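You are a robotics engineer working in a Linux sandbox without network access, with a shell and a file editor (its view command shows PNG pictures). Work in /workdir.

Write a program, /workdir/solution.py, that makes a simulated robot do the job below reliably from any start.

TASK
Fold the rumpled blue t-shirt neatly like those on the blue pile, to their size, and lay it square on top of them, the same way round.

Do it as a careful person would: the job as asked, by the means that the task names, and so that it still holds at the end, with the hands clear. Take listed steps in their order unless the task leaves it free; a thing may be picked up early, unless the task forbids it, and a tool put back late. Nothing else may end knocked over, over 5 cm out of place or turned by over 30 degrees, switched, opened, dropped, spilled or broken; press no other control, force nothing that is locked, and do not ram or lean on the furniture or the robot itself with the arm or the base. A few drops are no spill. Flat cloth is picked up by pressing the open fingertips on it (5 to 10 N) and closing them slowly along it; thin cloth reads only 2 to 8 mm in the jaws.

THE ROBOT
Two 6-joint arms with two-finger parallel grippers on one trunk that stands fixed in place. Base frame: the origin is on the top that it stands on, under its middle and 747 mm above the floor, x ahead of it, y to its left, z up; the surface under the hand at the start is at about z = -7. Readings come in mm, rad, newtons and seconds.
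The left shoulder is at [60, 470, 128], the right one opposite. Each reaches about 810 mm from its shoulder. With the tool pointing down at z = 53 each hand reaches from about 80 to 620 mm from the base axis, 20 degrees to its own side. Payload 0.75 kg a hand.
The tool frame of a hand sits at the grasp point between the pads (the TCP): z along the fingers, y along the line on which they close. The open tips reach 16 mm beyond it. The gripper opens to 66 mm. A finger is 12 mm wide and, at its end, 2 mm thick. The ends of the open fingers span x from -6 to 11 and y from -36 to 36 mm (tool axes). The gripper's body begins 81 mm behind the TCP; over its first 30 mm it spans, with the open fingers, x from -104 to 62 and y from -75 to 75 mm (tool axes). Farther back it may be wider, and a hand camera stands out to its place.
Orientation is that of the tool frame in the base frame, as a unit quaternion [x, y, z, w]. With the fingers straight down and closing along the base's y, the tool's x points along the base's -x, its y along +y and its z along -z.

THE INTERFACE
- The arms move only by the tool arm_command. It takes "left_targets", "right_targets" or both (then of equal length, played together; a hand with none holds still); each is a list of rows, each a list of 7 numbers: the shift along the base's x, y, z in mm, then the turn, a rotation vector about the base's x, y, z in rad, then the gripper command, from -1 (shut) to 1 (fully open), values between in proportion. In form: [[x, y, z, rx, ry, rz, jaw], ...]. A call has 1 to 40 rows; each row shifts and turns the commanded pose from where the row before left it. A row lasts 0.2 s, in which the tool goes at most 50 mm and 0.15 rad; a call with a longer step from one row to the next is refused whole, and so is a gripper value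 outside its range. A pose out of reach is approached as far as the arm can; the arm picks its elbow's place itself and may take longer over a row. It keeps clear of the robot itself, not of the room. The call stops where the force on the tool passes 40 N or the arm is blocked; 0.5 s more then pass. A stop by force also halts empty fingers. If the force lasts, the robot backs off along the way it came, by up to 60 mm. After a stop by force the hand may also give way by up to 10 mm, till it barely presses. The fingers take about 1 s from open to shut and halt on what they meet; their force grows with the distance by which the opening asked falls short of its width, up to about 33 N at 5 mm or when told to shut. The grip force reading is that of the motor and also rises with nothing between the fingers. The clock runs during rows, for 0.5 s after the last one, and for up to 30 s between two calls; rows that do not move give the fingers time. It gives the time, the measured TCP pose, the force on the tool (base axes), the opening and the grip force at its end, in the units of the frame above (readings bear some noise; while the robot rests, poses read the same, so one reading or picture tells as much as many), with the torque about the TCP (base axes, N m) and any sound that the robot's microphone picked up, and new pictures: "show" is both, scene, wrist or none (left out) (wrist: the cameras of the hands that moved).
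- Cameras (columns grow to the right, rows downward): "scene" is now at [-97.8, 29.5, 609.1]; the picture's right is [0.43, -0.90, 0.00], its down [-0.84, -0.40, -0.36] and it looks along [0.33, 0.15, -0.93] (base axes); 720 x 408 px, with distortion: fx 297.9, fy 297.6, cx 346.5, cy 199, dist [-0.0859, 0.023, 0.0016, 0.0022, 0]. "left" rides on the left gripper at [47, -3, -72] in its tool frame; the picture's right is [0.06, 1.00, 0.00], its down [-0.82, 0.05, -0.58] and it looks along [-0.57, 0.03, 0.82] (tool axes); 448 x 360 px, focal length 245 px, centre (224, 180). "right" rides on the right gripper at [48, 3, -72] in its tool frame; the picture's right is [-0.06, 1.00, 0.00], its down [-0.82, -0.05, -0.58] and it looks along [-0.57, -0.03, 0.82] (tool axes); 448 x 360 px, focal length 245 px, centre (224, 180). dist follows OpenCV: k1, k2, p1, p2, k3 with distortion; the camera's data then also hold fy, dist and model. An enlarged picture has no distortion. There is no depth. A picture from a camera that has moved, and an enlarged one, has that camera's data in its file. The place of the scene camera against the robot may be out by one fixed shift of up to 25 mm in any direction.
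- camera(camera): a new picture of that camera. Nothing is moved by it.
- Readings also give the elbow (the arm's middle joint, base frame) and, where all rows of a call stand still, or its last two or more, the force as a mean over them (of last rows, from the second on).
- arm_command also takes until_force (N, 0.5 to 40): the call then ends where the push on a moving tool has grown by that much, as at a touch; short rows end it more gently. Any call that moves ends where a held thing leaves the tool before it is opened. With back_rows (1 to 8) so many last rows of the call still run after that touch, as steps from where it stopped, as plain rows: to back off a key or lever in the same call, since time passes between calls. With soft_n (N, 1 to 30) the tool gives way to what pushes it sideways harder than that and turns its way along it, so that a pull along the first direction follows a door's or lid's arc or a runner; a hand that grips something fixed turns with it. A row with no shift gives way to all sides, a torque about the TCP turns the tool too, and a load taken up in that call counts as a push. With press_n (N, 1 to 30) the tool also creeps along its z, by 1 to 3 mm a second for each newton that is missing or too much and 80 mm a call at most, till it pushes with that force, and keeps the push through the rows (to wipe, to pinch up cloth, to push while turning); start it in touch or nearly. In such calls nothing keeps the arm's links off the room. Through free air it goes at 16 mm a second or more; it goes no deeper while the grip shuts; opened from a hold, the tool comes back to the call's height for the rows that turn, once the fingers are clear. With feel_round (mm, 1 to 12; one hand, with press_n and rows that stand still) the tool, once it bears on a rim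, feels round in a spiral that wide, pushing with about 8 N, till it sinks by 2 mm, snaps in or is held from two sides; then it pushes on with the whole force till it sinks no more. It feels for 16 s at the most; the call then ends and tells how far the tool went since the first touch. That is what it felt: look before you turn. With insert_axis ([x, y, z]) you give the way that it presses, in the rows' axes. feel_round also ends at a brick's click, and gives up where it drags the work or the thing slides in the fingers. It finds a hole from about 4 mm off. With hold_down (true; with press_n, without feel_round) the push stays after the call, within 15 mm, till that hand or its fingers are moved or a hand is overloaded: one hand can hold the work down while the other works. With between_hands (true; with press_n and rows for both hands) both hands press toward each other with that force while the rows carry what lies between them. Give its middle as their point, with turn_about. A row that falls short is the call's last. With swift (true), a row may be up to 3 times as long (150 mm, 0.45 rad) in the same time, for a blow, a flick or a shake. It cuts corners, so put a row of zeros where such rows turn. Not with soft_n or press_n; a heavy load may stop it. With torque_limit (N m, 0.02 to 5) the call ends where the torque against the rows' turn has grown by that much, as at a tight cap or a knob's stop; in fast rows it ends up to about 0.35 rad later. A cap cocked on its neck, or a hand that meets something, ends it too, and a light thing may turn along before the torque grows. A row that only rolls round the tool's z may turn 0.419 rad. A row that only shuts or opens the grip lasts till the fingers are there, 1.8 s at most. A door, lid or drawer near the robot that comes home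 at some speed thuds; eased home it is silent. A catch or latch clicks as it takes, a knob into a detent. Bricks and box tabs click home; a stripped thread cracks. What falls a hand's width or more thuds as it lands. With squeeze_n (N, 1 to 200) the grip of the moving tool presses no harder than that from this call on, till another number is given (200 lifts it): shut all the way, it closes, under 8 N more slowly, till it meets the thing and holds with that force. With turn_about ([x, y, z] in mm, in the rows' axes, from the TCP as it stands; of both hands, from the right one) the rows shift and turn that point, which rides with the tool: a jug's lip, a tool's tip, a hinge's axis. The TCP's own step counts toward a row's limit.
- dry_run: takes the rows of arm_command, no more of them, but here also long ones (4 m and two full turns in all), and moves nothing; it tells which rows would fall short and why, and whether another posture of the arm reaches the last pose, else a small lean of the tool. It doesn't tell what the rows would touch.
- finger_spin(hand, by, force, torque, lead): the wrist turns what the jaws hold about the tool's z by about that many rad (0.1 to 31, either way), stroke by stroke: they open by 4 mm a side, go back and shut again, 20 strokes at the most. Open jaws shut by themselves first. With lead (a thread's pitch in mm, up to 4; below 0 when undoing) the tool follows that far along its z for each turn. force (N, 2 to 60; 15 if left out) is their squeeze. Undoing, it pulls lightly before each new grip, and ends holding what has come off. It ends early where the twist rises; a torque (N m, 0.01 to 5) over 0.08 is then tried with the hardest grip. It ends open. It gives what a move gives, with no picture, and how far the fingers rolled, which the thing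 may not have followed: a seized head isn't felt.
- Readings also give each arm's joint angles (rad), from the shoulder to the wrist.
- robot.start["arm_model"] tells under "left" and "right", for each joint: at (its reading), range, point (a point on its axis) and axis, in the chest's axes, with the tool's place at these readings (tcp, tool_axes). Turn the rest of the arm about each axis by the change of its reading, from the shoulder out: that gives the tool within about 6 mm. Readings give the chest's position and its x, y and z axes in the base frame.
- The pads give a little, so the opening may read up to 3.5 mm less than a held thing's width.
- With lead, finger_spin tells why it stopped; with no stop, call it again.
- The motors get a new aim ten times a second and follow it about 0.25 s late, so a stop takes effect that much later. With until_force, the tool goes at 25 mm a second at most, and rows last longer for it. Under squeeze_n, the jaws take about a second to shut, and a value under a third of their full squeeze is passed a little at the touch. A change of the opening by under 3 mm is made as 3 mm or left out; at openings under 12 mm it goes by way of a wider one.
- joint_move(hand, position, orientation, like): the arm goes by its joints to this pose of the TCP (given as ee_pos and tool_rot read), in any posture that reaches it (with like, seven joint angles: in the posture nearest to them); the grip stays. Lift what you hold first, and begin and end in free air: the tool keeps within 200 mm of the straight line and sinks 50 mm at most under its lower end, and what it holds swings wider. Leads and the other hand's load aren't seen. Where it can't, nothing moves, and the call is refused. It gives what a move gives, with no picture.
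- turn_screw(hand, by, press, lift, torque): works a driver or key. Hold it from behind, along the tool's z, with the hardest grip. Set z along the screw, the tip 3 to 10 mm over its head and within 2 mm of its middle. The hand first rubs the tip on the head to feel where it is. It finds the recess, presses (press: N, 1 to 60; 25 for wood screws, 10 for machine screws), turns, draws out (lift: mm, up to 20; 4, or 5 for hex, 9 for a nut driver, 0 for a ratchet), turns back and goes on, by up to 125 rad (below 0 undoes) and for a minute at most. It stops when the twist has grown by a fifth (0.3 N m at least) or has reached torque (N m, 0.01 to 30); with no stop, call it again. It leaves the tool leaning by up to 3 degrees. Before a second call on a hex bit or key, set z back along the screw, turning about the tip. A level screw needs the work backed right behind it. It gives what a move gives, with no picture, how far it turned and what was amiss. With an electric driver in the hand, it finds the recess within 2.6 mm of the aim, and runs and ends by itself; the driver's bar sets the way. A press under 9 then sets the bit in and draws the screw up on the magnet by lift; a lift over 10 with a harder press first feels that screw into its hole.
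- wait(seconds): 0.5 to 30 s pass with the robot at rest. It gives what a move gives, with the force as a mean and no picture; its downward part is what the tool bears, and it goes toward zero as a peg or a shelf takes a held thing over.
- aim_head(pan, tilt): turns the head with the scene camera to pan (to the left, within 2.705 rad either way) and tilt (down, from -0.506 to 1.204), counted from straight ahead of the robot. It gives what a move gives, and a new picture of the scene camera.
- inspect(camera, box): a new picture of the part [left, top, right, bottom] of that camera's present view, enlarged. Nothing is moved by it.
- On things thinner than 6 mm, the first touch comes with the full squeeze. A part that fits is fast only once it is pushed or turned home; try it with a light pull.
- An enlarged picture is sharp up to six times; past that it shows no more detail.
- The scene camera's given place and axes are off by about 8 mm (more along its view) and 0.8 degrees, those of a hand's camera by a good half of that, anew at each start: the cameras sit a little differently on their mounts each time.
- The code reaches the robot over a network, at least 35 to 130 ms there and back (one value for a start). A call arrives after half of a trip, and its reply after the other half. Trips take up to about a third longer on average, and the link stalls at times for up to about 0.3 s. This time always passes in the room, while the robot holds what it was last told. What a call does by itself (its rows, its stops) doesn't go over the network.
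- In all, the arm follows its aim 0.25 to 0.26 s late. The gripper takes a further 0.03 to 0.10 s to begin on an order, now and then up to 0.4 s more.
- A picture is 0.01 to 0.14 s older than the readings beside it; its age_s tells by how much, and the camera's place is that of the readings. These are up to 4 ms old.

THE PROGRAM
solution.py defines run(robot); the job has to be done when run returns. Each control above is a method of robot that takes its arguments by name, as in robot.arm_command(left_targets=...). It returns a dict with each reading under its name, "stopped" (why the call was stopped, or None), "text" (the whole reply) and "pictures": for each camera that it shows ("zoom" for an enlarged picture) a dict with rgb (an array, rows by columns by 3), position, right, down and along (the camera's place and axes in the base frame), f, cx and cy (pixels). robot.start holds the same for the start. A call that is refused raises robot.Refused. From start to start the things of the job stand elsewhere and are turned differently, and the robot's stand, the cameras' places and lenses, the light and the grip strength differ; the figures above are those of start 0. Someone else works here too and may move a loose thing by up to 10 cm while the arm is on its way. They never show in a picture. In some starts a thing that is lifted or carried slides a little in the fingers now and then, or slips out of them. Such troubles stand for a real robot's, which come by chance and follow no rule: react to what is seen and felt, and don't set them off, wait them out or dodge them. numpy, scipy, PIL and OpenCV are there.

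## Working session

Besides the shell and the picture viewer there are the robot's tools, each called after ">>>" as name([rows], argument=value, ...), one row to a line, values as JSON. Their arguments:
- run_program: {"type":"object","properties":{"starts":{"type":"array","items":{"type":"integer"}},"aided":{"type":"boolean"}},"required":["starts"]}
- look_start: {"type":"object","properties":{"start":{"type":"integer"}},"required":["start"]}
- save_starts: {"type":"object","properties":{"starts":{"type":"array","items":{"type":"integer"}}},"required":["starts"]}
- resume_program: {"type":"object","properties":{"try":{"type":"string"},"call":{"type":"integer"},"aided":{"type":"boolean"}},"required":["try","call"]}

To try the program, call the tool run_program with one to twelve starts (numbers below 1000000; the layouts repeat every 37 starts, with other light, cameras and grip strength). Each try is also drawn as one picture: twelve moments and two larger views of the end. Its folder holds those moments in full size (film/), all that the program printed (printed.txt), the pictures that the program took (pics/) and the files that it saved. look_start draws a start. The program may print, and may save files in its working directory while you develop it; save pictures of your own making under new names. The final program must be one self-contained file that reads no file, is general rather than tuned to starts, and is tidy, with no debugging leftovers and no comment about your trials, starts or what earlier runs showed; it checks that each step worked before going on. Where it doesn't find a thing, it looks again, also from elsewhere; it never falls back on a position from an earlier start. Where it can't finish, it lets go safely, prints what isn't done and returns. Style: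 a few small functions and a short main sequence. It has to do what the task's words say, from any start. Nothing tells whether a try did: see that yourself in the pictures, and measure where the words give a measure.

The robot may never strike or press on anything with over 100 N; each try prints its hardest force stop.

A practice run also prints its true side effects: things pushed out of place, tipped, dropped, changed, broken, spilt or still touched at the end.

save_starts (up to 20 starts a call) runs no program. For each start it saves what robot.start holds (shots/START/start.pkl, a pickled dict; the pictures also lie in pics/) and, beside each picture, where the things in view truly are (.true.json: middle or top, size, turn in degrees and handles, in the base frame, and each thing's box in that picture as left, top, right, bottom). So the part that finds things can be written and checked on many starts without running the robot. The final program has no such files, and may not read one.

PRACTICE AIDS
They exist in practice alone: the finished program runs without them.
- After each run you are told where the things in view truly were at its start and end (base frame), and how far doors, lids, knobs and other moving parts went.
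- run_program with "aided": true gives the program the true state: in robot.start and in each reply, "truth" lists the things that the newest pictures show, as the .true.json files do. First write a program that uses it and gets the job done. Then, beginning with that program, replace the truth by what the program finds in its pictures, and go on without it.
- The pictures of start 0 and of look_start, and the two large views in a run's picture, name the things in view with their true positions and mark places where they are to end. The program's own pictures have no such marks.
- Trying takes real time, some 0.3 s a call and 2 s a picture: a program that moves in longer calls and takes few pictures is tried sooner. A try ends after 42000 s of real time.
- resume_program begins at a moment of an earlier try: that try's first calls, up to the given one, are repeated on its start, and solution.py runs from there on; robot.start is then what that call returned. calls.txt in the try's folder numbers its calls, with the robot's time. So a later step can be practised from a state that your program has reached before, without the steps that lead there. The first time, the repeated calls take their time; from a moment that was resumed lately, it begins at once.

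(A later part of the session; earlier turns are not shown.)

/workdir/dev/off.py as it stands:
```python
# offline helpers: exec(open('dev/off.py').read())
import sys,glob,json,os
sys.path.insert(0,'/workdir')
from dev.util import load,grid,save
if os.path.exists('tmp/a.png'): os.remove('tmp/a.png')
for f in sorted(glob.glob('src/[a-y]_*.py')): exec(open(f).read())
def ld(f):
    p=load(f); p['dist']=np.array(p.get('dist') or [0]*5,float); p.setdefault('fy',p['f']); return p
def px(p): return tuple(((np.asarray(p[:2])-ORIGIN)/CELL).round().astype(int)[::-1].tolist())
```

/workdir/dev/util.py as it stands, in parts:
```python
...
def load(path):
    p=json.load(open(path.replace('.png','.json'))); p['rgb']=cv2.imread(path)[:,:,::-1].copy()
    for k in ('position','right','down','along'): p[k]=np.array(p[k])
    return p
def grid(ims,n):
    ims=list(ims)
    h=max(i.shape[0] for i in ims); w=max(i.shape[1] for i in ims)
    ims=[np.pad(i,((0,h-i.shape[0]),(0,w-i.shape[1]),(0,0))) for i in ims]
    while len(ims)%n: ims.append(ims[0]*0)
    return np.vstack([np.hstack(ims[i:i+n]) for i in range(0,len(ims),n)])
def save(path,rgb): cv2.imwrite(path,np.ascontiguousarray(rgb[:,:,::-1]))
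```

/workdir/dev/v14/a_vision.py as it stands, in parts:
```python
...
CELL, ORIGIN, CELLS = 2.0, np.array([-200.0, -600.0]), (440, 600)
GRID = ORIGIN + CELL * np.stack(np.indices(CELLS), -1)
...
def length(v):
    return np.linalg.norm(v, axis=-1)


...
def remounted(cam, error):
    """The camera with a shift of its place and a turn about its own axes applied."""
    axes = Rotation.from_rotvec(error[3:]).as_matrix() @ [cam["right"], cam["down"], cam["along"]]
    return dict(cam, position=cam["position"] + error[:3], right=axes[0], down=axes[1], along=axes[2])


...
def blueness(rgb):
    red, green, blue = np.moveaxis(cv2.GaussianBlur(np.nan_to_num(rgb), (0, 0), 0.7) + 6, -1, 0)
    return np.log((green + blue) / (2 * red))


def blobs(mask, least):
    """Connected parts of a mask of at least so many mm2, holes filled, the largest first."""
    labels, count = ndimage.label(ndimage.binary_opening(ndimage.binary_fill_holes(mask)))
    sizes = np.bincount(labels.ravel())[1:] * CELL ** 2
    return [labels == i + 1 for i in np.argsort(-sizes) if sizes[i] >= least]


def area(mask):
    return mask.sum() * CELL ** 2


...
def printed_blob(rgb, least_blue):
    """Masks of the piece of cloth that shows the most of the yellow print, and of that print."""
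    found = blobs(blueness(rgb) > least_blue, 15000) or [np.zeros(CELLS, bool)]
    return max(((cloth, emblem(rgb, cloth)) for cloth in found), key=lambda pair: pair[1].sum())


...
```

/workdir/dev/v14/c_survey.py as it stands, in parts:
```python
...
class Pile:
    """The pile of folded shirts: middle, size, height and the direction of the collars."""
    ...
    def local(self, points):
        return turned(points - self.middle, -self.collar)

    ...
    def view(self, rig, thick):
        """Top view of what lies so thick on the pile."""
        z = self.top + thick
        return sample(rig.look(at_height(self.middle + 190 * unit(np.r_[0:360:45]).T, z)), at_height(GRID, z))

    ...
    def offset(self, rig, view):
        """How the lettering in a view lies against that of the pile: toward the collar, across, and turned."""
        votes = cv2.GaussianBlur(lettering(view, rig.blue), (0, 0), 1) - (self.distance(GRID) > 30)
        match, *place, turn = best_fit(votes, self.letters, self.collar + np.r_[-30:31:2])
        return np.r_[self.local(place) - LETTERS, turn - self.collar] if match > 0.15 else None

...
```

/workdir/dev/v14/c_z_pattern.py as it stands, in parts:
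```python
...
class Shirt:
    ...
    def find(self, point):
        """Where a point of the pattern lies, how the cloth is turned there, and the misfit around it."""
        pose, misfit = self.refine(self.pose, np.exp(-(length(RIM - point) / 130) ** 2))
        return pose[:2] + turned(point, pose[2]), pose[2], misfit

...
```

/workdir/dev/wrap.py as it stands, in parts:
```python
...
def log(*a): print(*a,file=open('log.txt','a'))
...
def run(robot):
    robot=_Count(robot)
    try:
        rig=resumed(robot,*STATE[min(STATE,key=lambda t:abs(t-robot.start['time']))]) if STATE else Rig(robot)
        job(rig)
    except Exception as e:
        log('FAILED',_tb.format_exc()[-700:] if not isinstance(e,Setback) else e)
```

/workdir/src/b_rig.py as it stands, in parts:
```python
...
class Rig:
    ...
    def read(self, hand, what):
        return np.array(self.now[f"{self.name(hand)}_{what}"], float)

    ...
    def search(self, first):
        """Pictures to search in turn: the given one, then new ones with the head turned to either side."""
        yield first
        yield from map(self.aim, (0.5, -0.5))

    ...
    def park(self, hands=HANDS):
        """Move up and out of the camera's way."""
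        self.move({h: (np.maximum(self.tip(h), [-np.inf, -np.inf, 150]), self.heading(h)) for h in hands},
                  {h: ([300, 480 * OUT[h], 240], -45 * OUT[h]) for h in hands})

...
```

```bash
cd /workdir; python3 dev/brief.py '060_*'; cat dev/fin.py dev/peeks.py dev/res.py dev/sub.py
```

```text
060:111 ME636 .97x .96F .96T .97 [172 430 0.94] PM109 fold_half.move [ 1 6 0 -3] [182 215 0.9] [-4 -7 0] emblem 0.94 out 21844.0 c [164,206] neck [205,192] mid/top 25.0 202.0 #159 t313 SETBACK the shirt sticks out beyond the pile; STOP#187 stopped in row 11 (left hand): #187 t379 SETBACK the shirt slipped out of the fingers;
060:113 E400 .98F .96T .97T .97 [170 423 0.93] [169 224 0.9] [7 1 8] emblem 1.02 out 0.0 c [0,8] neck [103,42] mid/top 12.0 34.0 #141 t292 DONE;
060:114 E268 .76x .9x STOP#66 stopped in row 8 (left hand): #74 t126 SETBACK an arm did not get to its place; .87x .95x #121 t214 SETBACK the shirt is not in sight; .86x PM170 open_out.trail.move [-1 -5 0 -3] .91x .94x .91x .75x .93x .65x .9x STOP#380 stopped in row 5 (right hand): PM380 open_out.lay_out.move [-1 6 0 5] #380 t672 SETBACK the shirt slipped out of the fingers;
060:116 E448 .87x .94x .95x .98x .97F .89T .94T .94 [177 427 0.89] [184 223 0.85] [ 18 -30 28] emblem 0.86 out 552.0 c [20,-14] neck [99,43] mid/top 15.0 40.0 #246 t466 SETBACK the shirt does not lie square on the pile;
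060:119 E424 .96F .97T .95T .97 [165 422 0.94] [171 219 0.91] [ 7 -1 6] emblem 1.04 out 0.0 c [-8,11] neck [106,43] mid/top 13.0 38.0 #143 t290 DONE;
060:120 ME748 .9x .98F .95T .95 [178 424 0.93] [180 224 0.92] [10 1 8] emblem 0.91 out 148.0 c [-14,10] neck [92,35] mid/top 14.0 44.0 #163 t326 DONE;
060:122 E436 .86x .99F .91T .93 [174 432 0.92] [186 229 0.88] [8 2 6] emblem 0.98 out 0.0 c [-6,5] neck [101,25] mid/top 16.0 45.0 #159 t300 DONE;
060:126 ME600 .95x .97F .88T .98 [184 430 0.84] 206 214 0.84 #121 t237 SETBACK a fold did not come out neat; .98x .98F .96T .97T .96 [178 434 0.89] [182 225 0.92] [16 13 10] emblem 0.86 out 0.0 c [-5,11] neck [93,37] mid/top 13.0 47.0 #282 t564 SETBACK the shirt does not lie square on the pile;
060:75 E480 .98F .97T .98T .99 [174 430 0.91] [179 219 0.89] PM139 stack.smooth.shift [-2 -3 0 1] [5 7 2] emblem 1.0 out 36.0 c [3,17] neck [105,28] mid/top 12.0 34.0 #140 t285 DONE;
060:86 E356 .97F .97T .96T .96 [172 429 0.87] [176 223 0.89] PM129 stack.let_go.grip [-2 -4 4 0] PM131 stack.let_go.shift [-2 -5 -5 1] PM147 smooth.touch.grip [3 1 0 3] PM149 stack.smooth [3 0 1 4] [-17 -18 24] emblem 0.0 out 504.0 c [-16,11] neck [68,6] mid/top 16.0 51.0 #151 t295 SETBACK the shirt does not lie square on the pile; .87x [-27 -25 24] emblem 0.0 out 380.0 c [-16,11] neck [68,6] mid/top 16.0 51.0 #239 t447 SETBACK the fingers did not catch the cloth;
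060:87 E412 .98F .96T .97T .97 [173 421 0.91] [177 210 0.9] [ 1 0 12] emblem 0.0 out 160.0 c [5,19] neck [106,49] mid/top 16.0 40.0 #143 t288 SETBACK the shirt does not lie square on the pile; .92x .94x .93F .82x .96F .88T .9x .96x PM346 pinch.press.settle [ 9 -1 0 -8] .99x .98F [-10 -7 12] emblem 0.0 out 52.0 c [5,19] neck [106,49] mid/top 16.0 40.0 #410 t810 SETBACK the shirt does not lie open;
060:94 E396 .98x .91x .98F .97T .98 [174 425 0.92] [176 227 0.91] [ 7 4 10] emblem 0.92 out 376.0 c [-7,17] neck [110,47] mid/top 14.0 35.0 #189 t365 SETBACK the shirt does not lie square on the pile;
# usage: fin.py px cols run... -> landing (last peek before let_go) and final peek of the first stack
exec(open('dev/off.py').read())
import re
n=int(sys.argv[1]); c=int(sys.argv[2]); a=[];b=[]
for d in sorted(sum([glob.glob('runs/'+x) for x in sys.argv[3:]],[])):
    s=open(d+'/log.txt').read(); m=re.search(r'stack.park.move #(\d+)',s)
    if not m: continue
    fs=sorted(glob.glob(d+'/v*_wp.png')); i=[int(f[-10:-7])>int(m[1]) for f in fs].index(True)
    for o,f in((a,fs[i-1]),(b,fs[i])):
        im=np.ascontiguousarray((255*(cv2.resize(cv2.imread(f)[...,::-1],(n,n))/255)**.75).astype(np.uint8)); cv2.putText(im,d[5:].replace('_start',':'),(3,12),0,.4,(255,255,0),1); o.append(im)
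while len(a)%c: a.append(a[0]*0); b.append(a[0]*0)
save('tmp/a.png',grid(sum([a[i:i+c]+b[i:i+c] for i in range(0,len(a),c)],[]),c))
# usage: peeks.py px cols which run...
exec(open('dev/off.py').read())
n=int(sys.argv[1]); o=[]
for k in eval(sys.argv[3]+','):
    for d in sorted(sum([glob.glob('runs/'+x) for x in sys.argv[4:]],[])):
        fs=sorted(glob.glob(d+'/v*_wp.png'))
        if len(fs)>k and fs:
            im=np.ascontiguousarray((255*(cv2.resize(cv2.imread(fs[k])[...,::-1],(n,n))/255)**.75).astype(np.uint8)); cv2.putText(im,d[5:].replace('_start',':'),(3,12),0,.4,(255,255,0),1); o.append(im)
save('tmp/a.png',grid(o,int(sys.argv[2])))
# usage: res.py px run... -> packet (top view) and result on the pile
exec(open('dev/off.py').read())
import pickle
import re
def zoom(d,s):
    k=int(re.findall(r'stack.park.move #(\d+)',s)[-1])+1
    c=[int(l.split()[0].strip(':.')) for l in open(d+'/calls.txt') if 'inspect' in l]
    return sorted(glob.glob(d+'/pics/*_zoom.png'))[-sum(x>=k for x in c) if k in c else -1]
a,b=[],[]; n=int(sys.argv[1])
for d in sorted(sum([glob.glob('runs/'+x) for x in sys.argv[2:]],[])):
    s=open(d+'/log.txt').read()
    if 'stack.park' not in s: continue
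    st=pickle.load(open(d+'/state.pkl','rb')); P=st['pile']
    cam=remounted(ld(zoom(d,s)),st['error']); cam.update({k:cam[k]*st['mirror'] for k in("position","right","down","along")})
    h=150; t=np.linspace(-h,h,n); g=P['middle']+turned(np.stack(np.meshgrid(t,t,indexing='ij'),-1),P['collar'])
    im=np.ascontiguousarray((255*(np.nan_to_num(sample(cam,at_height(g,P['top']+16)))/255)**.8).astype(np.uint8))
    cv2.rectangle(im,*[tuple(int((h+q*v)*n/2/h) for v in(94.5,114.5)) for q in(-1,1)],(255,0,0),1)
    cv2.putText(im,d[5:].replace('_start',':'),(3,12),0,0.4,(255,255,255),1); b.append(im)
    fs=[f for f in sorted(glob.glob(d+'/m*.npz'))]
    if fs:
        z=np.load(fs[-1]); c=np.argwhere(z['mask']).mean(0).astype(int)
        a.append(cv2.resize(z['view'][c[0]-75:c[0]+75,c[1]-75:c[1]+75][::-1,::-1],(n,n),interpolation=cv2.INTER_CUBIC))
k=min(len(b),1500//n)
save('tmp/a.png',grid(b+(a if '-p' in sys.argv else []),k))
def sub(p,*pairs):
    s=open(p).read()
    for a,b in zip(pairs[::2],pairs[1::2]):
        assert a in s,(p,a); s=s.replace(a,b)
    open(p,'w').write(s)
def func(p,name,new):
    """replace a top-level def/class or a method"""
    import re
    s=open(p).read(); m=re.search(r'^( *)(def|class) '+name+r'\b',s,re.M); ind=len(m.group(1))
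    e=re.search(r'\n\n+(?= {0,%d}\S)'%ind,s[m.end():]); end=m.end()+e.start() if e else len(s.rstrip('\n'))
    open(p,'w').write(s[:m.start()]+new.strip('\n')+s[end:])
```

```bash
cd /workdir && python3 dev/fin.py 200 6 '060_*' '059_*' && echo ok
```

```text
ok
```

View /workdir/tmp/a.png

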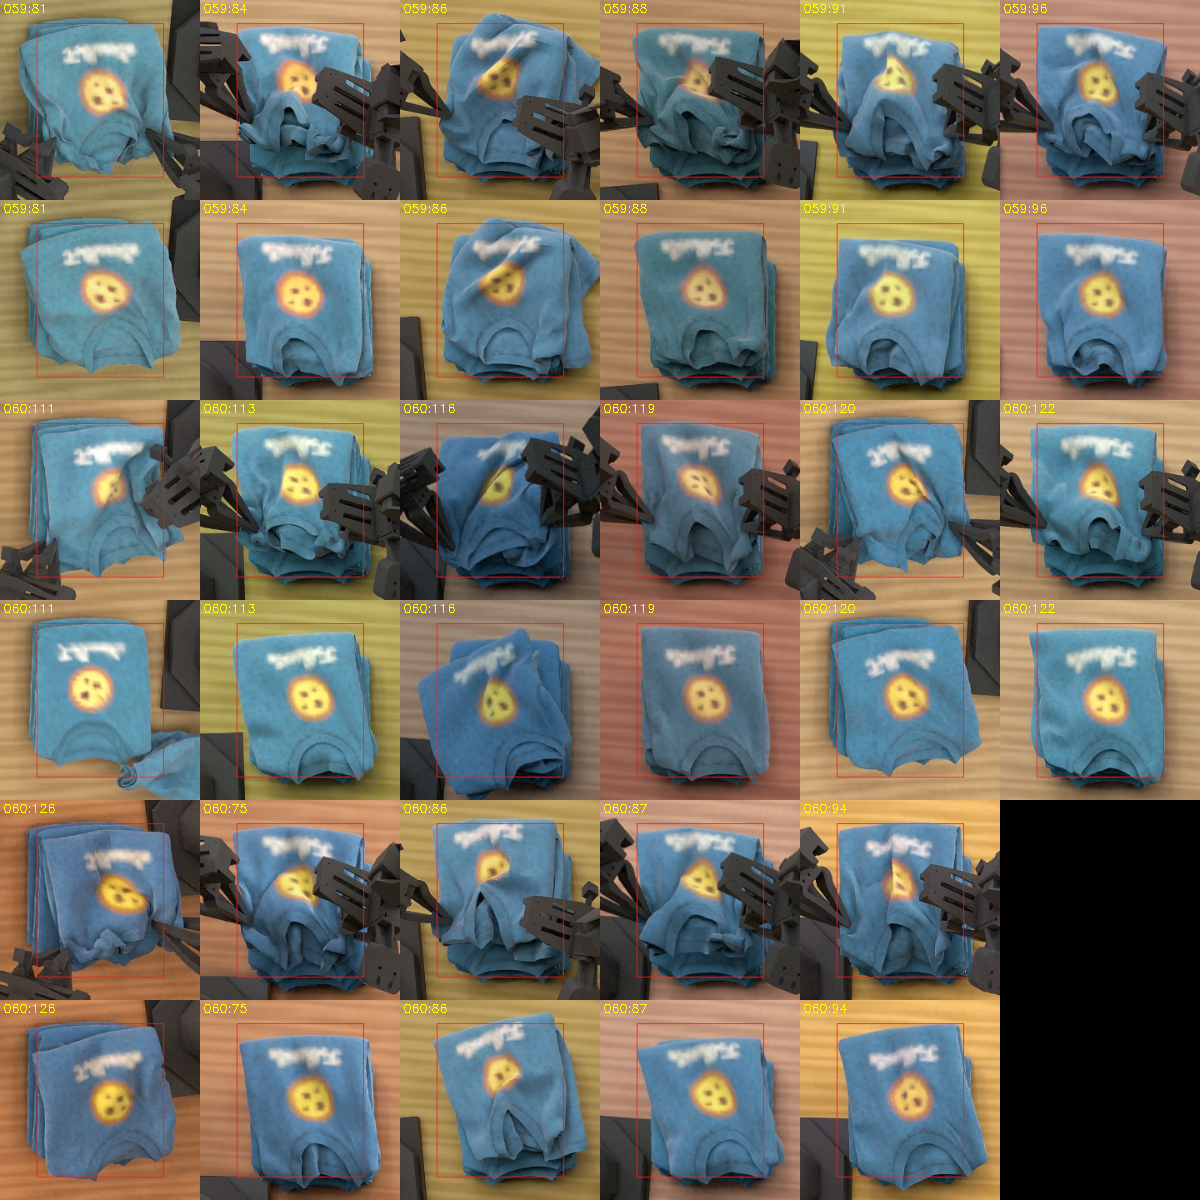

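```bash
cd /workdir && cat dev/embl.py dev/off.py; grep -h -A1 "OFFSET" runs/060_start{113,119,122,75,87,94,120}/log.txt | grep -v "^--" | awk 'NR%8==7||NR%8==0||NR%8==5||NR%8==6' | cut -c1-170; grep -h "smooth\|let_go" runs/060_start113/log.txt | sed 's/ T\[.*//' | cut -c1-200
```

```text
exec(open('dev/off.py').read())
import pickle
o=[]
for d in sorted(glob.glob('runs/046_*')):
    s=open(d+'/log.txt').read()
    if 'stack.park' not in s: continue
    st=pickle.load(open(d+'/state.pkl','rb')); P=st['pile']
    zs=sorted(glob.glob(d+'/pics/*_zoom.png'))
    for f,z in ((zs[1],0),(zs[-1],24)):
        cam=remounted(ld(f),st['error']); cam.update({k:cam[k]*st['mirror'] for k in("position","right","down","along")})
        v=sample(cam,at_height(GRID,P['top']+z)); cl=ndimage.binary_fill_holes(blueness(v)>st['blue']); e=emblem(v,cl&(length(GRID-P['middle'])<150))
        c=((P['middle']-ORIGIN)/CELL).astype(int); im=np.nan_to_num(v)[c[0]-80:c[0]+80,c[1]-80:c[1]+80]
        print(d,z,e.sum()*4,emblem(v,length(GRID-P['middle'])<90).sum()*4,np.isnan(im[...,0]).mean().round(2), v[e].mean(0).round() if e.any() else None)
        o.append(cv2.resize(im[::-1,::-1].astype(np.uint8),(240,240)))
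save('tmp/a.png',grid(o[::2]+o[1::2],4))
# offline helpers: exec(open('dev/off.py').read())
import sys,glob,json,os
sys.path.insert(0,'/workdir')
from dev.util import load,grid,save
if os.path.exists('tmp/a.png'): os.remove('tmp/a.png')
for f in sorted(glob.glob('src/[a-y]_*.py')): exec(open(f).read())
def ld(f):
    p=load(f); p['dist']=np.array(p.get('dist') or [0]*5,float); p.setdefault('fy',p['f']); return p
def px(p): return tuple(((np.asarray(p[:2])-ORIGIN)/CELL).round().astype(int)[::-1].tolist())
OFFSET [-5. -1. -2.] emblem 0.0 out 0.0
TRUEP c [-10, -3] corners [[-95, -100], [76, -74], [78, 88], [-101, 80]] neck [87, 4] mid/top 17.0 54.0 open 0.23
OFFSET [7. 1. 8.] emblem 1.02 out 0.0
TRUEP c [0, 8] corners [[-82, -99], [103, -64], [102, 110], [-102, 81]] neck [103, 42] mid/top 12.0 34.0 open 0.26
OFFSET [-4. -5.  0.] emblem 0.65 out 0.0
TRUEP c [-15, 8] corners [[-106, -86], [77, -59], [82, 84], [-103, 87]] neck [87, 17] mid/top 19.0 54.0 open 0.23
OFFSET [ 7. -1.  6.] emblem 1.04 out 0.0
TRUEP c [-8, 11] corners [[-99, -85], [96, -62], [123, 85], [-102, 88]] neck [106, 43] mid/top 13.0 38.0 open 0.27
OFFSET [-4. -3. -2.] emblem 0.66 out 0.0
TRUEP c [-13, 2] corners [[-102, -100], [72, -88], [92, 74], [-98, 85]] neck [79, 6] mid/top 21.0 58.0 open 0.24
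OFFSET [8. 2. 6.] emblem 0.98 out 0.0
TRUEP c [-6, 5] corners [[-94, -100], [80, -93], [120, 86], [-95, 85]] neck [101, 25] mid/top 16.0 45.0 open 0.27
OFFSET [-3. -1.  0.] emblem 0.0 out 36.0
TRUEP c [-8, 4] corners [[-91, -90], [77, -69], [82, 92], [-100, 92]] neck [83, 6] mid/top 16.0 47.0 open 0.23
OFFSET [5. 7. 2.] emblem 1.0 out 36.0
TRUEP c [3, 17] corners [[-78, -85], [105, -62], [108, 105], [-96, 97]] neck [105, 28] mid/top 12.0 34.0 open 0.26
OFFSET [-13.  -1.   2.] emblem 0.0 out 0.0
TRUEP c [-7, 2] corners [[-83, -90], [91, -61], [78, 90], [-97, 85]] neck [85, 16] mid/top 24.0 67.0 open 0.21
OFFSET [ 1.  0. 12.] emblem 0.0 out 160.0
TRUEP c [5, 19] corners [[-63, -86], [112, -43], [116, 99], [-94, 86]] neck [106, 49] mid/top 16.0 40.0 open 0.24
OFFSET [-15.   3.   2.] emblem 0.0 out 0.0
TRUEP c [-26, 5] corners [[-113, -88], [76, -66], [71, 77], [-124, 90]] neck [77, 16] mid/top 20.0 50.0 open 0.24
OFFSET [-3.  1.  2.] emblem 0.0 out 0.0
TRUEP c [-14, 4] corners [[-101, -89], [89, -73], [82, 80], [-113, 88]] neck [85, 12] mid/top 21.0 53.0 open 0.25
OFFSET [-12.   0.  -2.] emblem 0.69 out 0.0
TRUEP c [-28, 6] corners [[45, 97], [60, -59], [-105, -98], [-121, 81]] neck [63, 31] mid/top 19.0 51.0 open 0.23
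OFFSET [-4. -4.  2.] emblem 0.69 out 0.0
TRUEP c [-21, 5] corners [[47, 98], [70, -56], [-92, -103], [-117, 75]] neck [69, 33] mid/top 20.0 53.0 open 0.23
stack.let_go.grip #120 t257.1 r4219  |l [127,307,80] h178 t31 F[-1,0,1] g31.8 |r [125,163,78] h179 t43 F[2,12,-2] g32.1 
stack.let_go.shift #121 t258.7 r4247  |l [125,340,95] h179 t31 F[0,-2,-6] g31.8 |r [125,132,107] h179 t43 F[1,12,-1] g32.1 
stack.let_go.shift #122 t259.7 r4251  |l [124,340,139] h179 t31 F[0,-2,-7] g31.8 |r [126,128,145] h179 t42 F[0,0,-6] g32.1 
stack.smooth.move #123 t260.9 r4252  |l [134,280,139] h179 t37 F[6,-2,4] g11.7 |r [129,186,159] h179 t42 F[-2,-16,-2] g12.0 
stack.smooth.settle #124 t262.6 r4261  |l [130,276,93] h179 t34 F[2,1,5] g11.7 |r [128,191,96] h179 t40 F[0,3,5] g12.0 
smooth.touch.grip #125 t264.3 r4289  |l [130,276,88] h179 t34 F[1,1,6] g11.7 |r [128,192,91] h179 t40 F[0,3,4] g12.0 
smooth.touch.grip #126 t265.9 r4319  |l [130,276,86] h179 t34 F[2,1,5] g11.7 |r [128,192,88] h179 t40 F[1,4,4] g12.0 
smooth.touch.grip #127 t267.6 r4352  |l [130,276,82] h179 t34 F[2,1,6] g11.7 |r [128,192,85] h179 t40 F[-1,3,5] g12.0 
smooth.touch.grip #128 t269.2 r4387  |l [129,276,80] h178 t33 F[0,0,6] g11.7 |r [128,193,83] h179 t40 F[0,4,5] g12.0 
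stack.smooth #129 t270.6 r4427  |l [130,299,76] h179 t34 F[6,-6,0] g11.7 |r [127,178,78] h179 t41 F[2,18,7] g10.8 
stack.smooth.shift #130 t271.7 r4451  |l [127,301,130] h179 t34 F[0,-3,-6] g11.7 |r [126,171,106] h179 t37 F[1,0,-5] g12.0 
stack.smooth.move #131 t272.7 r4459  |l [110,294,137] h179 t35 F[-5,3,-3] g11.7 |r [108,177,134] h178 t40 F[0,0,-6] g12.0 
stack.smooth.settle #132 t274.2 r4461  |l [109,288,96] h179 t33 F[1,0,5] g11.7 |r [107,176,109] h179 t42 F[0,11,2] g12.0 
smooth.touch.grip #133 t275.8 r4462  |l [108,289,92] h179 t33 F[1,-1,5] g11.7 |r [107,176,103] h179 t42 F[0,8,2] g12.0 
smooth.touch.grip #134 t277.4 r4463  |l [109,289,88] h179 t33 F[0,0,5] g11.7 |r [107,176,99] h179 t43 F[0,4,4] g12.0 
smooth.touch.grip #135 t279.1 r4477  |l [109,289,85] h179 t33 F[1,1,6] g11.7 |r [107,177,92] h179 t43 F[0,3,4] g12.0 
smooth.touch.grip #136 t280.7 r4499  |l [109,289,82] h179 t33 F[2,2,5] g11.7 |r [107,176,87] h179 t43 F[1,2,4] g12.0 
smooth.touch.grip #137 t282.3 r4522  |l [109,289,80] h179 t33 F[0,1,6] g11.7 |r [107,177,82] h179 t43 F[0,1,5] g12.0 
smooth.touch.grip #138 t284.0 r4545  |l [109,289,78] h179 t33 F[2,1,5] g11.7 |r [107,177,81] h179 t43 F[-1,-2,6] g12.0 
stack.smooth #139 t285.4 r4570  |l [109,304,74] h179 t33 F[5,-6,-1] g11.7 |r [106,165,78] h179 t44 F[1,16,7] g10.5 
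stack.smooth.shift #140 t286.4 r4589  |l [106,307,128] h179 t33 F[0,0,-6] g11.7 |r [105,157,106] h179 t40 F[1,0,-6] g12.0 
```

```bash
cd /workdir && cat > dev/fe.py <<'EOF'
# usage: fe.py run... -> lettering/emblem offsets of the final view against truth
exec(open('dev/off.py').read())
import pickle,re
class FR(Rig):
    def __init__(s,st): s.__dict__.update(st)
    def look(s,p): 
        cam=remounted(ld(s.f),s.error); cam.update({k:cam[k]*s.mirror for k in("position","right","down","along")}); return cam
def finals(pats):
  for d in sorted(sum([glob.glob('runs/'+x) for x in pats],[])):
    s=open(d+'/log.txt').read(); m=re.search(r'stack.park.move #(\d+)',s)
    if not m: continue
    k=int(m[1]); k0=int(re.findall(r'fold_half.park.move #(\d+)',s[:m.start()])[-1])
    c=[int(l.split()[0].strip(':.')) for l in open(d+'/calls.txt') if 'inspect' in l]; fs=sorted(glob.glob(d+'/pics/*_zoom.png'))
    if len(c)!=len(fs): print(d,len(c),len(fs)); continue
    F=dict(zip(c,fs)); st=pickle.load(open(d+'/state.pkl','rb')); rig=FR(st); rig.f=F[k0+2]; rig.pile=Pile(rig,st['pile']['top']); v0=rig.pile.view(rig,0); rig.f=F[k+1]
    yield d,rig,v0,re.search(r'TRUEP (.*)',s[m.start():])
if __name__=='__main__':
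  for d,rig,v0,t in finals(sys.argv[1:]):
    P=rig.pile; e0=P.local(GRID[printed_blob(v0,rig.blue)[1]].mean(0)); v=P.view(rig,24); sp=printed_blob(v,rig.blue)[1]; o=P.offset(rig,v)
    print(d[5:],'M' if rig.mirror[1]<0 else ' ',P.middle.round(),round(P.collar),'e0',e0.round(),'let',o is not None and o.round(),'emb',sp.any() and (P.local(GRID[sp].mean(0))-e0).round(),round(area(sp)/P.emblem,2),t and t[1][:t[1].find('mid/')].replace(' ',''))
EOF
python3 dev/fe.py '059_*' '060_*' '061_*'
```

```text
059_start81 M [118. 218.] 5 e0 [-10.  -4.] let [-3.  2.  2.] emb [-5.  9.] 0.93 None
059_start84   [198. 261.] -179 e0 [-13.   3.] let [ 5.  1. -2.] emb [8. 1.] 1.01 None
059_start86   [155. 197.] 174 e0 [-14.   1.] let [-4.  9.  8.] emb [-9.  4.] 0.86 None
059_start88   [257. 244.] 175 e0 [-13.   2.] let [-2. -3.  2.] emb [0. 7.] 0.85 None
059_start91   [209. 199.] -175 e0 [-12.   2.] let [ 9. -8. -4.] emb [  8. -12.] 0.98 None
059_start96   [201. 169.] -180 e0 [-13.   3.] let [ 6.  1. -2.] emb [9. 2.] 0.91 None
060_start111 M [133. 225.] 4 e0 [-9. -5.] let [ -7. -10.   0.] emb [-10. -10.] 0.91 c[164,206]corners[[197,311],[255,226],[120,22],[95,47]]neck[205,192]
060_start113   [185. 232.] 179 e0 [-13.   3.] let [11.  4.  8.] emb [12. 16.] 0.99 c[0,8]corners[[-82,-99],[103,-64],[102,110],[-102,81]]neck[103,42]
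060_start116   [205. 244.] -176 e0 [-12.   2.] let [ 24. -26.  28.] emb [20. -3.] 0.84 c[20,-14]corners[[-25,-124],[148,-52],[87,97],[-99,38]]neck[99,43]
060_start119   [177. 162.] -172 e0 [-13.   1.] let [11.  1.  6.] emb [13. 10.] 1.0 c[-8,11]corners[[-99,-85],[96,-62],[123,85],[-102,88]]neck[106,43]
060_start120 M [156. 225.] 4 e0 [-9. -1.] let [ 8. -3.  8.] emb [3. 9.] 0.88 c[-14,10]corners[[59,125],[99,-67],[-84,-104],[-115,75]]neck[92,35]
060_start122   [205. 159.] -178 e0 [-15.  -1.] let [14.  3.  6.] emb [17. 11.] 0.96 c[-6,5]corners[[-94,-100],[80,-93],[120,86],[-95,85]]neck[101,25]
060_start126 M [132. 239.] -7 e0 [-9. -1.] let [15.  9. 10.] emb [11. 18.] 0.84 c[-5,11]corners[[76,110],[111,-74],[-72,-99],[-111,77]]neck[93,37]
060_start75   [255. 281.] -180 e0 [-14.   0.] let [12. 11.  4.] emb [14. 18.] 0.98 c[3,17]corners[[-78,-85],[105,-62],[108,105],[-96,97]]neck[105,28]
060_start86   [155. 197.] 175 e0 [-14.   1.] let [-14. -15.  24.] emb False 0.0 c[-16,11]corners[[-100,-93],[86,-54],[89,106],[-113,82]]neck[68,6]
060_start87   [172. 250.] -176 e0 [-13.   4.] let [ 7.  4. 12.] emb False 0.0 c[5,19]corners[[-63,-86],[112,-43],[116,99],[-94,86]]neck[106,49]
060_start94   [169. 252.] -178 e0 [-14.   3.] let [12.  8. 10.] emb [12. 17.] 0.9 c[-7,17]corners[[-86,-90],[112,-48],[81,127],[-116,86]]neck[110,47]
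061_start111 M [131. 231.] 3 e0 [-9. -2.] let [-16.   4.  10.] emb [-17.  22.] 0.94 c[-25,7]corners[[43,113],[89,-54],[-93,-94],[-123,77]]neck[66,47]
061_start119   [176. 162.] -173 e0 [-14.   1.] let [7. 0. 0.] emb [8. 8.] 0.9 c[-5,19]corners[[-91,-79],[92,-51],[90,110],[-97,93]]neck[101,36]
061_start86   [155. 197.] 174 e0 [-14.   1.] let [18. 34.  0.] emb [16. 31.] 0.8 c[-12,20]corners[[75,-70],[91,96],[-85,116],[-123,-56]]neck[84,7]
061_start87   [172. 250.] -176 e0 [-13.   4.] let [ 6. -3. -6.] emb [  4. -18.] 0.9 c[-2,0]corners[[84,-94],[115,56],[-66,110],[-109,-72]]neck[94,-15]
```

```bash
cd /workdir && cat > tmp/t.py <<'EOF'
__name__='x'
exec(open('dev/fe.py').read())
o=[]
for d,rig,v0,t in finals(['060_start87','060_start86','060_start94']):
    P=rig.pile; v=P.view(rig,20); c=((P.middle-ORIGIN)/CELL).astype(int)
    for w in (v0,v):
        cl,sp=printed_blob(w,rig.blue); print(d,rig.blue,area(cl),area(sp),[area(b) for b in blobs(blueness(w)>rig.blue,1500)],np.nan_to_num(w)[length(GRID-P.middle-[10,-10])<22].max(0))
        f=lambda a:cv2.resize(np.nan_to_num(a)[c[0]-80:c[0]+80,c[1]-80:c[1]+80].astype(np.uint8),(200,200))
        o+= [f(w),f(np.dstack([cl,sp,blueness(w)>rig.blue])*255)]
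save('tmp/a.png',grid(o,4))
EOF
python3 tmp/t.py
```

```text
runs/060_start86 0.34375358 40200.0 3268.0 [np.float64(40200.0), np.float64(31620.0)] [248.85938 217.9834  110.99805]
runs/060_start86 0.34375358 36280.0 0.0 [np.float64(36280.0)] [249.04688 211.64453 154.5625 ]
runs/060_start87 0.38996306 40300.0 3268.0 [np.float64(40300.0), np.float64(31360.0)] [245.73242 221.8623   87.82422]
runs/060_start87 0.38996306 31048.0 0.0 [np.float64(31048.0)] [243.99219 228.41699  94.53125]
runs/060_start94 0.37448534 40272.0 2964.0 [np.float64(40272.0), np.float64(33436.0)] [254.60156 204.10938 102.31641]
runs/060_start94 0.37448534 42184.0 2700.0 [np.float64(42184.0)] [249.6211   198.64062  101.853516]
```

View /workdir/tmp/a.png

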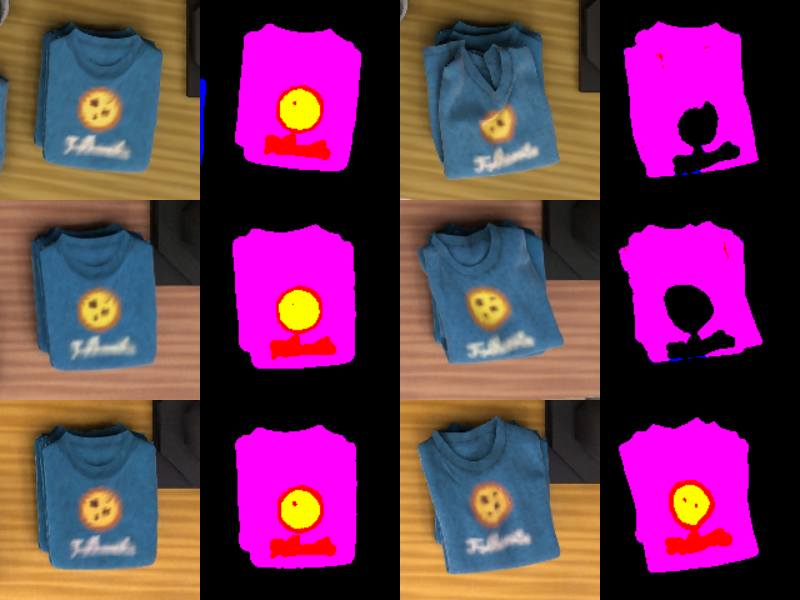

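```bash
cd /workdir && grep -n "#6[4-9] \|#7[0-4] " runs/063_start163/log.txt | sed 's/ T\[.*//' | cut -c1-220; grep -h "stopped" runs/0{59,60,61,63}_*/log.txt | sed 's/ T\[.*//' | cut -c1-230
```

```text
58:change_hold.release.grip #65 t118.2 r732  |r [426,-345,5] h90 t32 F[-8,0,14] g23.2 
59:change_hold.release.move #66 t119.7 r743  |r [452,-353,76] h90 t2 F[12,2,-1] g25.5 
60:pinch.press.move #68 t124.1 r770  |r [261,-315,58] h-36 t1 F[0,0,3] g39.5 
61:pinch.press.settle #69 t125.5 r779  |r [259,-314,4] h-36 t3 F[1,1,4] g39.5 
62:press.touch.grip #70 t127.1 r790  |r [259,-314,-3] h-37 t3 F[-3,-1,20] g40.3 
63:take_tip.pinch.grip #71 t127.9 r796 stopped in row 1 (left hand): the force on the tool passed its limit at 62 N (th |r [258,-316,-3] h-37 t3 F[-2,-1,2] g35.7 
64:take_tip.pinch.shift #72 t129.4 r805  |r [257,-318,66] h-36 t1 F[1,1,-6] g14.4 
65:pinch.press.settle #73 t131.0 r814  |r [261,-311,14] h-36 t18 F[0,1,6] g48.3 
66:press.touch.grip #74 t132.6 r823  |r [262,-311,3] h-37 t18 F[2,0,5] g48.3 
open_out.trail.move #187 t379.4 r5642 stopped in row 11 (left hand): the held thing left the tool; the commanded pose  |r [243,-110,340] h72 t14 F[0,0,0] g0.0 
pinch.press.move #66 t117.4 r2054 stopped in row 8 (left hand): the arm was blocked (arm near the robot's body); t |l [71,22,82] h-110 t4 F[0,1,-5] g40.3 
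open_out.lay_out.move #380 t672.5 r7891 stopped in row 5 (right hand): the held thing left the tool; the commanded pose  |l [144,179,213] h-90 t10 F[1,-1,2] g2.1 |r [129,-326,206] h90 t10 F[2,0,1] g0.0 
take_tip.pinch.grip #71 t127.9 r796 stopped in row 1 (left hand): the force on the tool passed its limit at 62 N (th |r [258,-316,-3] h-37 t3 F[-2,-1,2] g35.7 
```

```bash
cd /workdir && sed -n '70,72p' runs/063_start163/calls.txt | cut -c1-400; ls runs/063_start163 | head -30; cat runs/063_start163/*.txt | grep -i "force stop\|hardest" | head; grep -h "touch.grip" runs/0{59,60,61,63}_*/log.txt | grep -v smooth | grep -o "F\[[-0-9,]*\]" | awk -F'[],]' '{print $3}' | sort -n | uniq -c | tr '\n' ';'; grep -l "passed its limit" runs/*/log.txt | while read f; do echo $f $(grep -o "^[a-z_.]* #[0-9]*.*limit at [0-9]* N" $f | sed 's/ t[0-9].*limit//'); done
```

```text
70 127.1 s arm_command
71 127.9 s arm_command
72 129.4 s arm_command
calls.txt
film
film.png
log.txt
m012.npz
m024.npz
m034.npz
m035.npz
m039.npz
m052.npz
m053.npz
m063.npz
m064.npz
m067.npz
m082.npz
m083.npz
m087.npz
m100.npz
m101.npz
m111.npz
m122.npz
m133.npz
m145.npz
m149.npz
m156.npz
m158.npz
m163.npz
m179.npz
pics
printed.txt
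      1 -3;      2 0;      5 1;      5 2;      8 3;     60 4;     70 5;     75 6;     23 7;     21 8;     20 9;     84 10;    159 11;    148 12;     61 13;     62 14;     56 15;     58 16;     43 17;     38 18;     30 19;     14 20;     18 21;     11 22;      6 23;      3 24;      3 26;      2 27;      1 28;      1 30;      1 38;runs/006_start0/log.txt
runs/006_start1/log.txt
runs/006_start3/log.txt
runs/015_start0/log.txt
runs/024_start38/log.txt move #32 at 46 N
runs/038_start45/log.txt stack.pinch #102 at 54 N
runs/045_start41/log.txt open_out.lay_out.move #83 at 40 N
runs/046_start41/log.txt take_tip.pinch.grip #16 at 55 N
runs/047_start41/log.txt take_tip.pinch.grip #17 at 57 N
runs/047_start42/log.txt stack.lay.move #118 at 40 N
runs/048_start41/log.txt take_tip.pinch.grip #17 at 56 N
runs/048_start46/log.txt take_tip.pinch.grip #15 at 66 N
runs/063_start163/log.txt take_tip.pinch.grip #71 at 62 N
```

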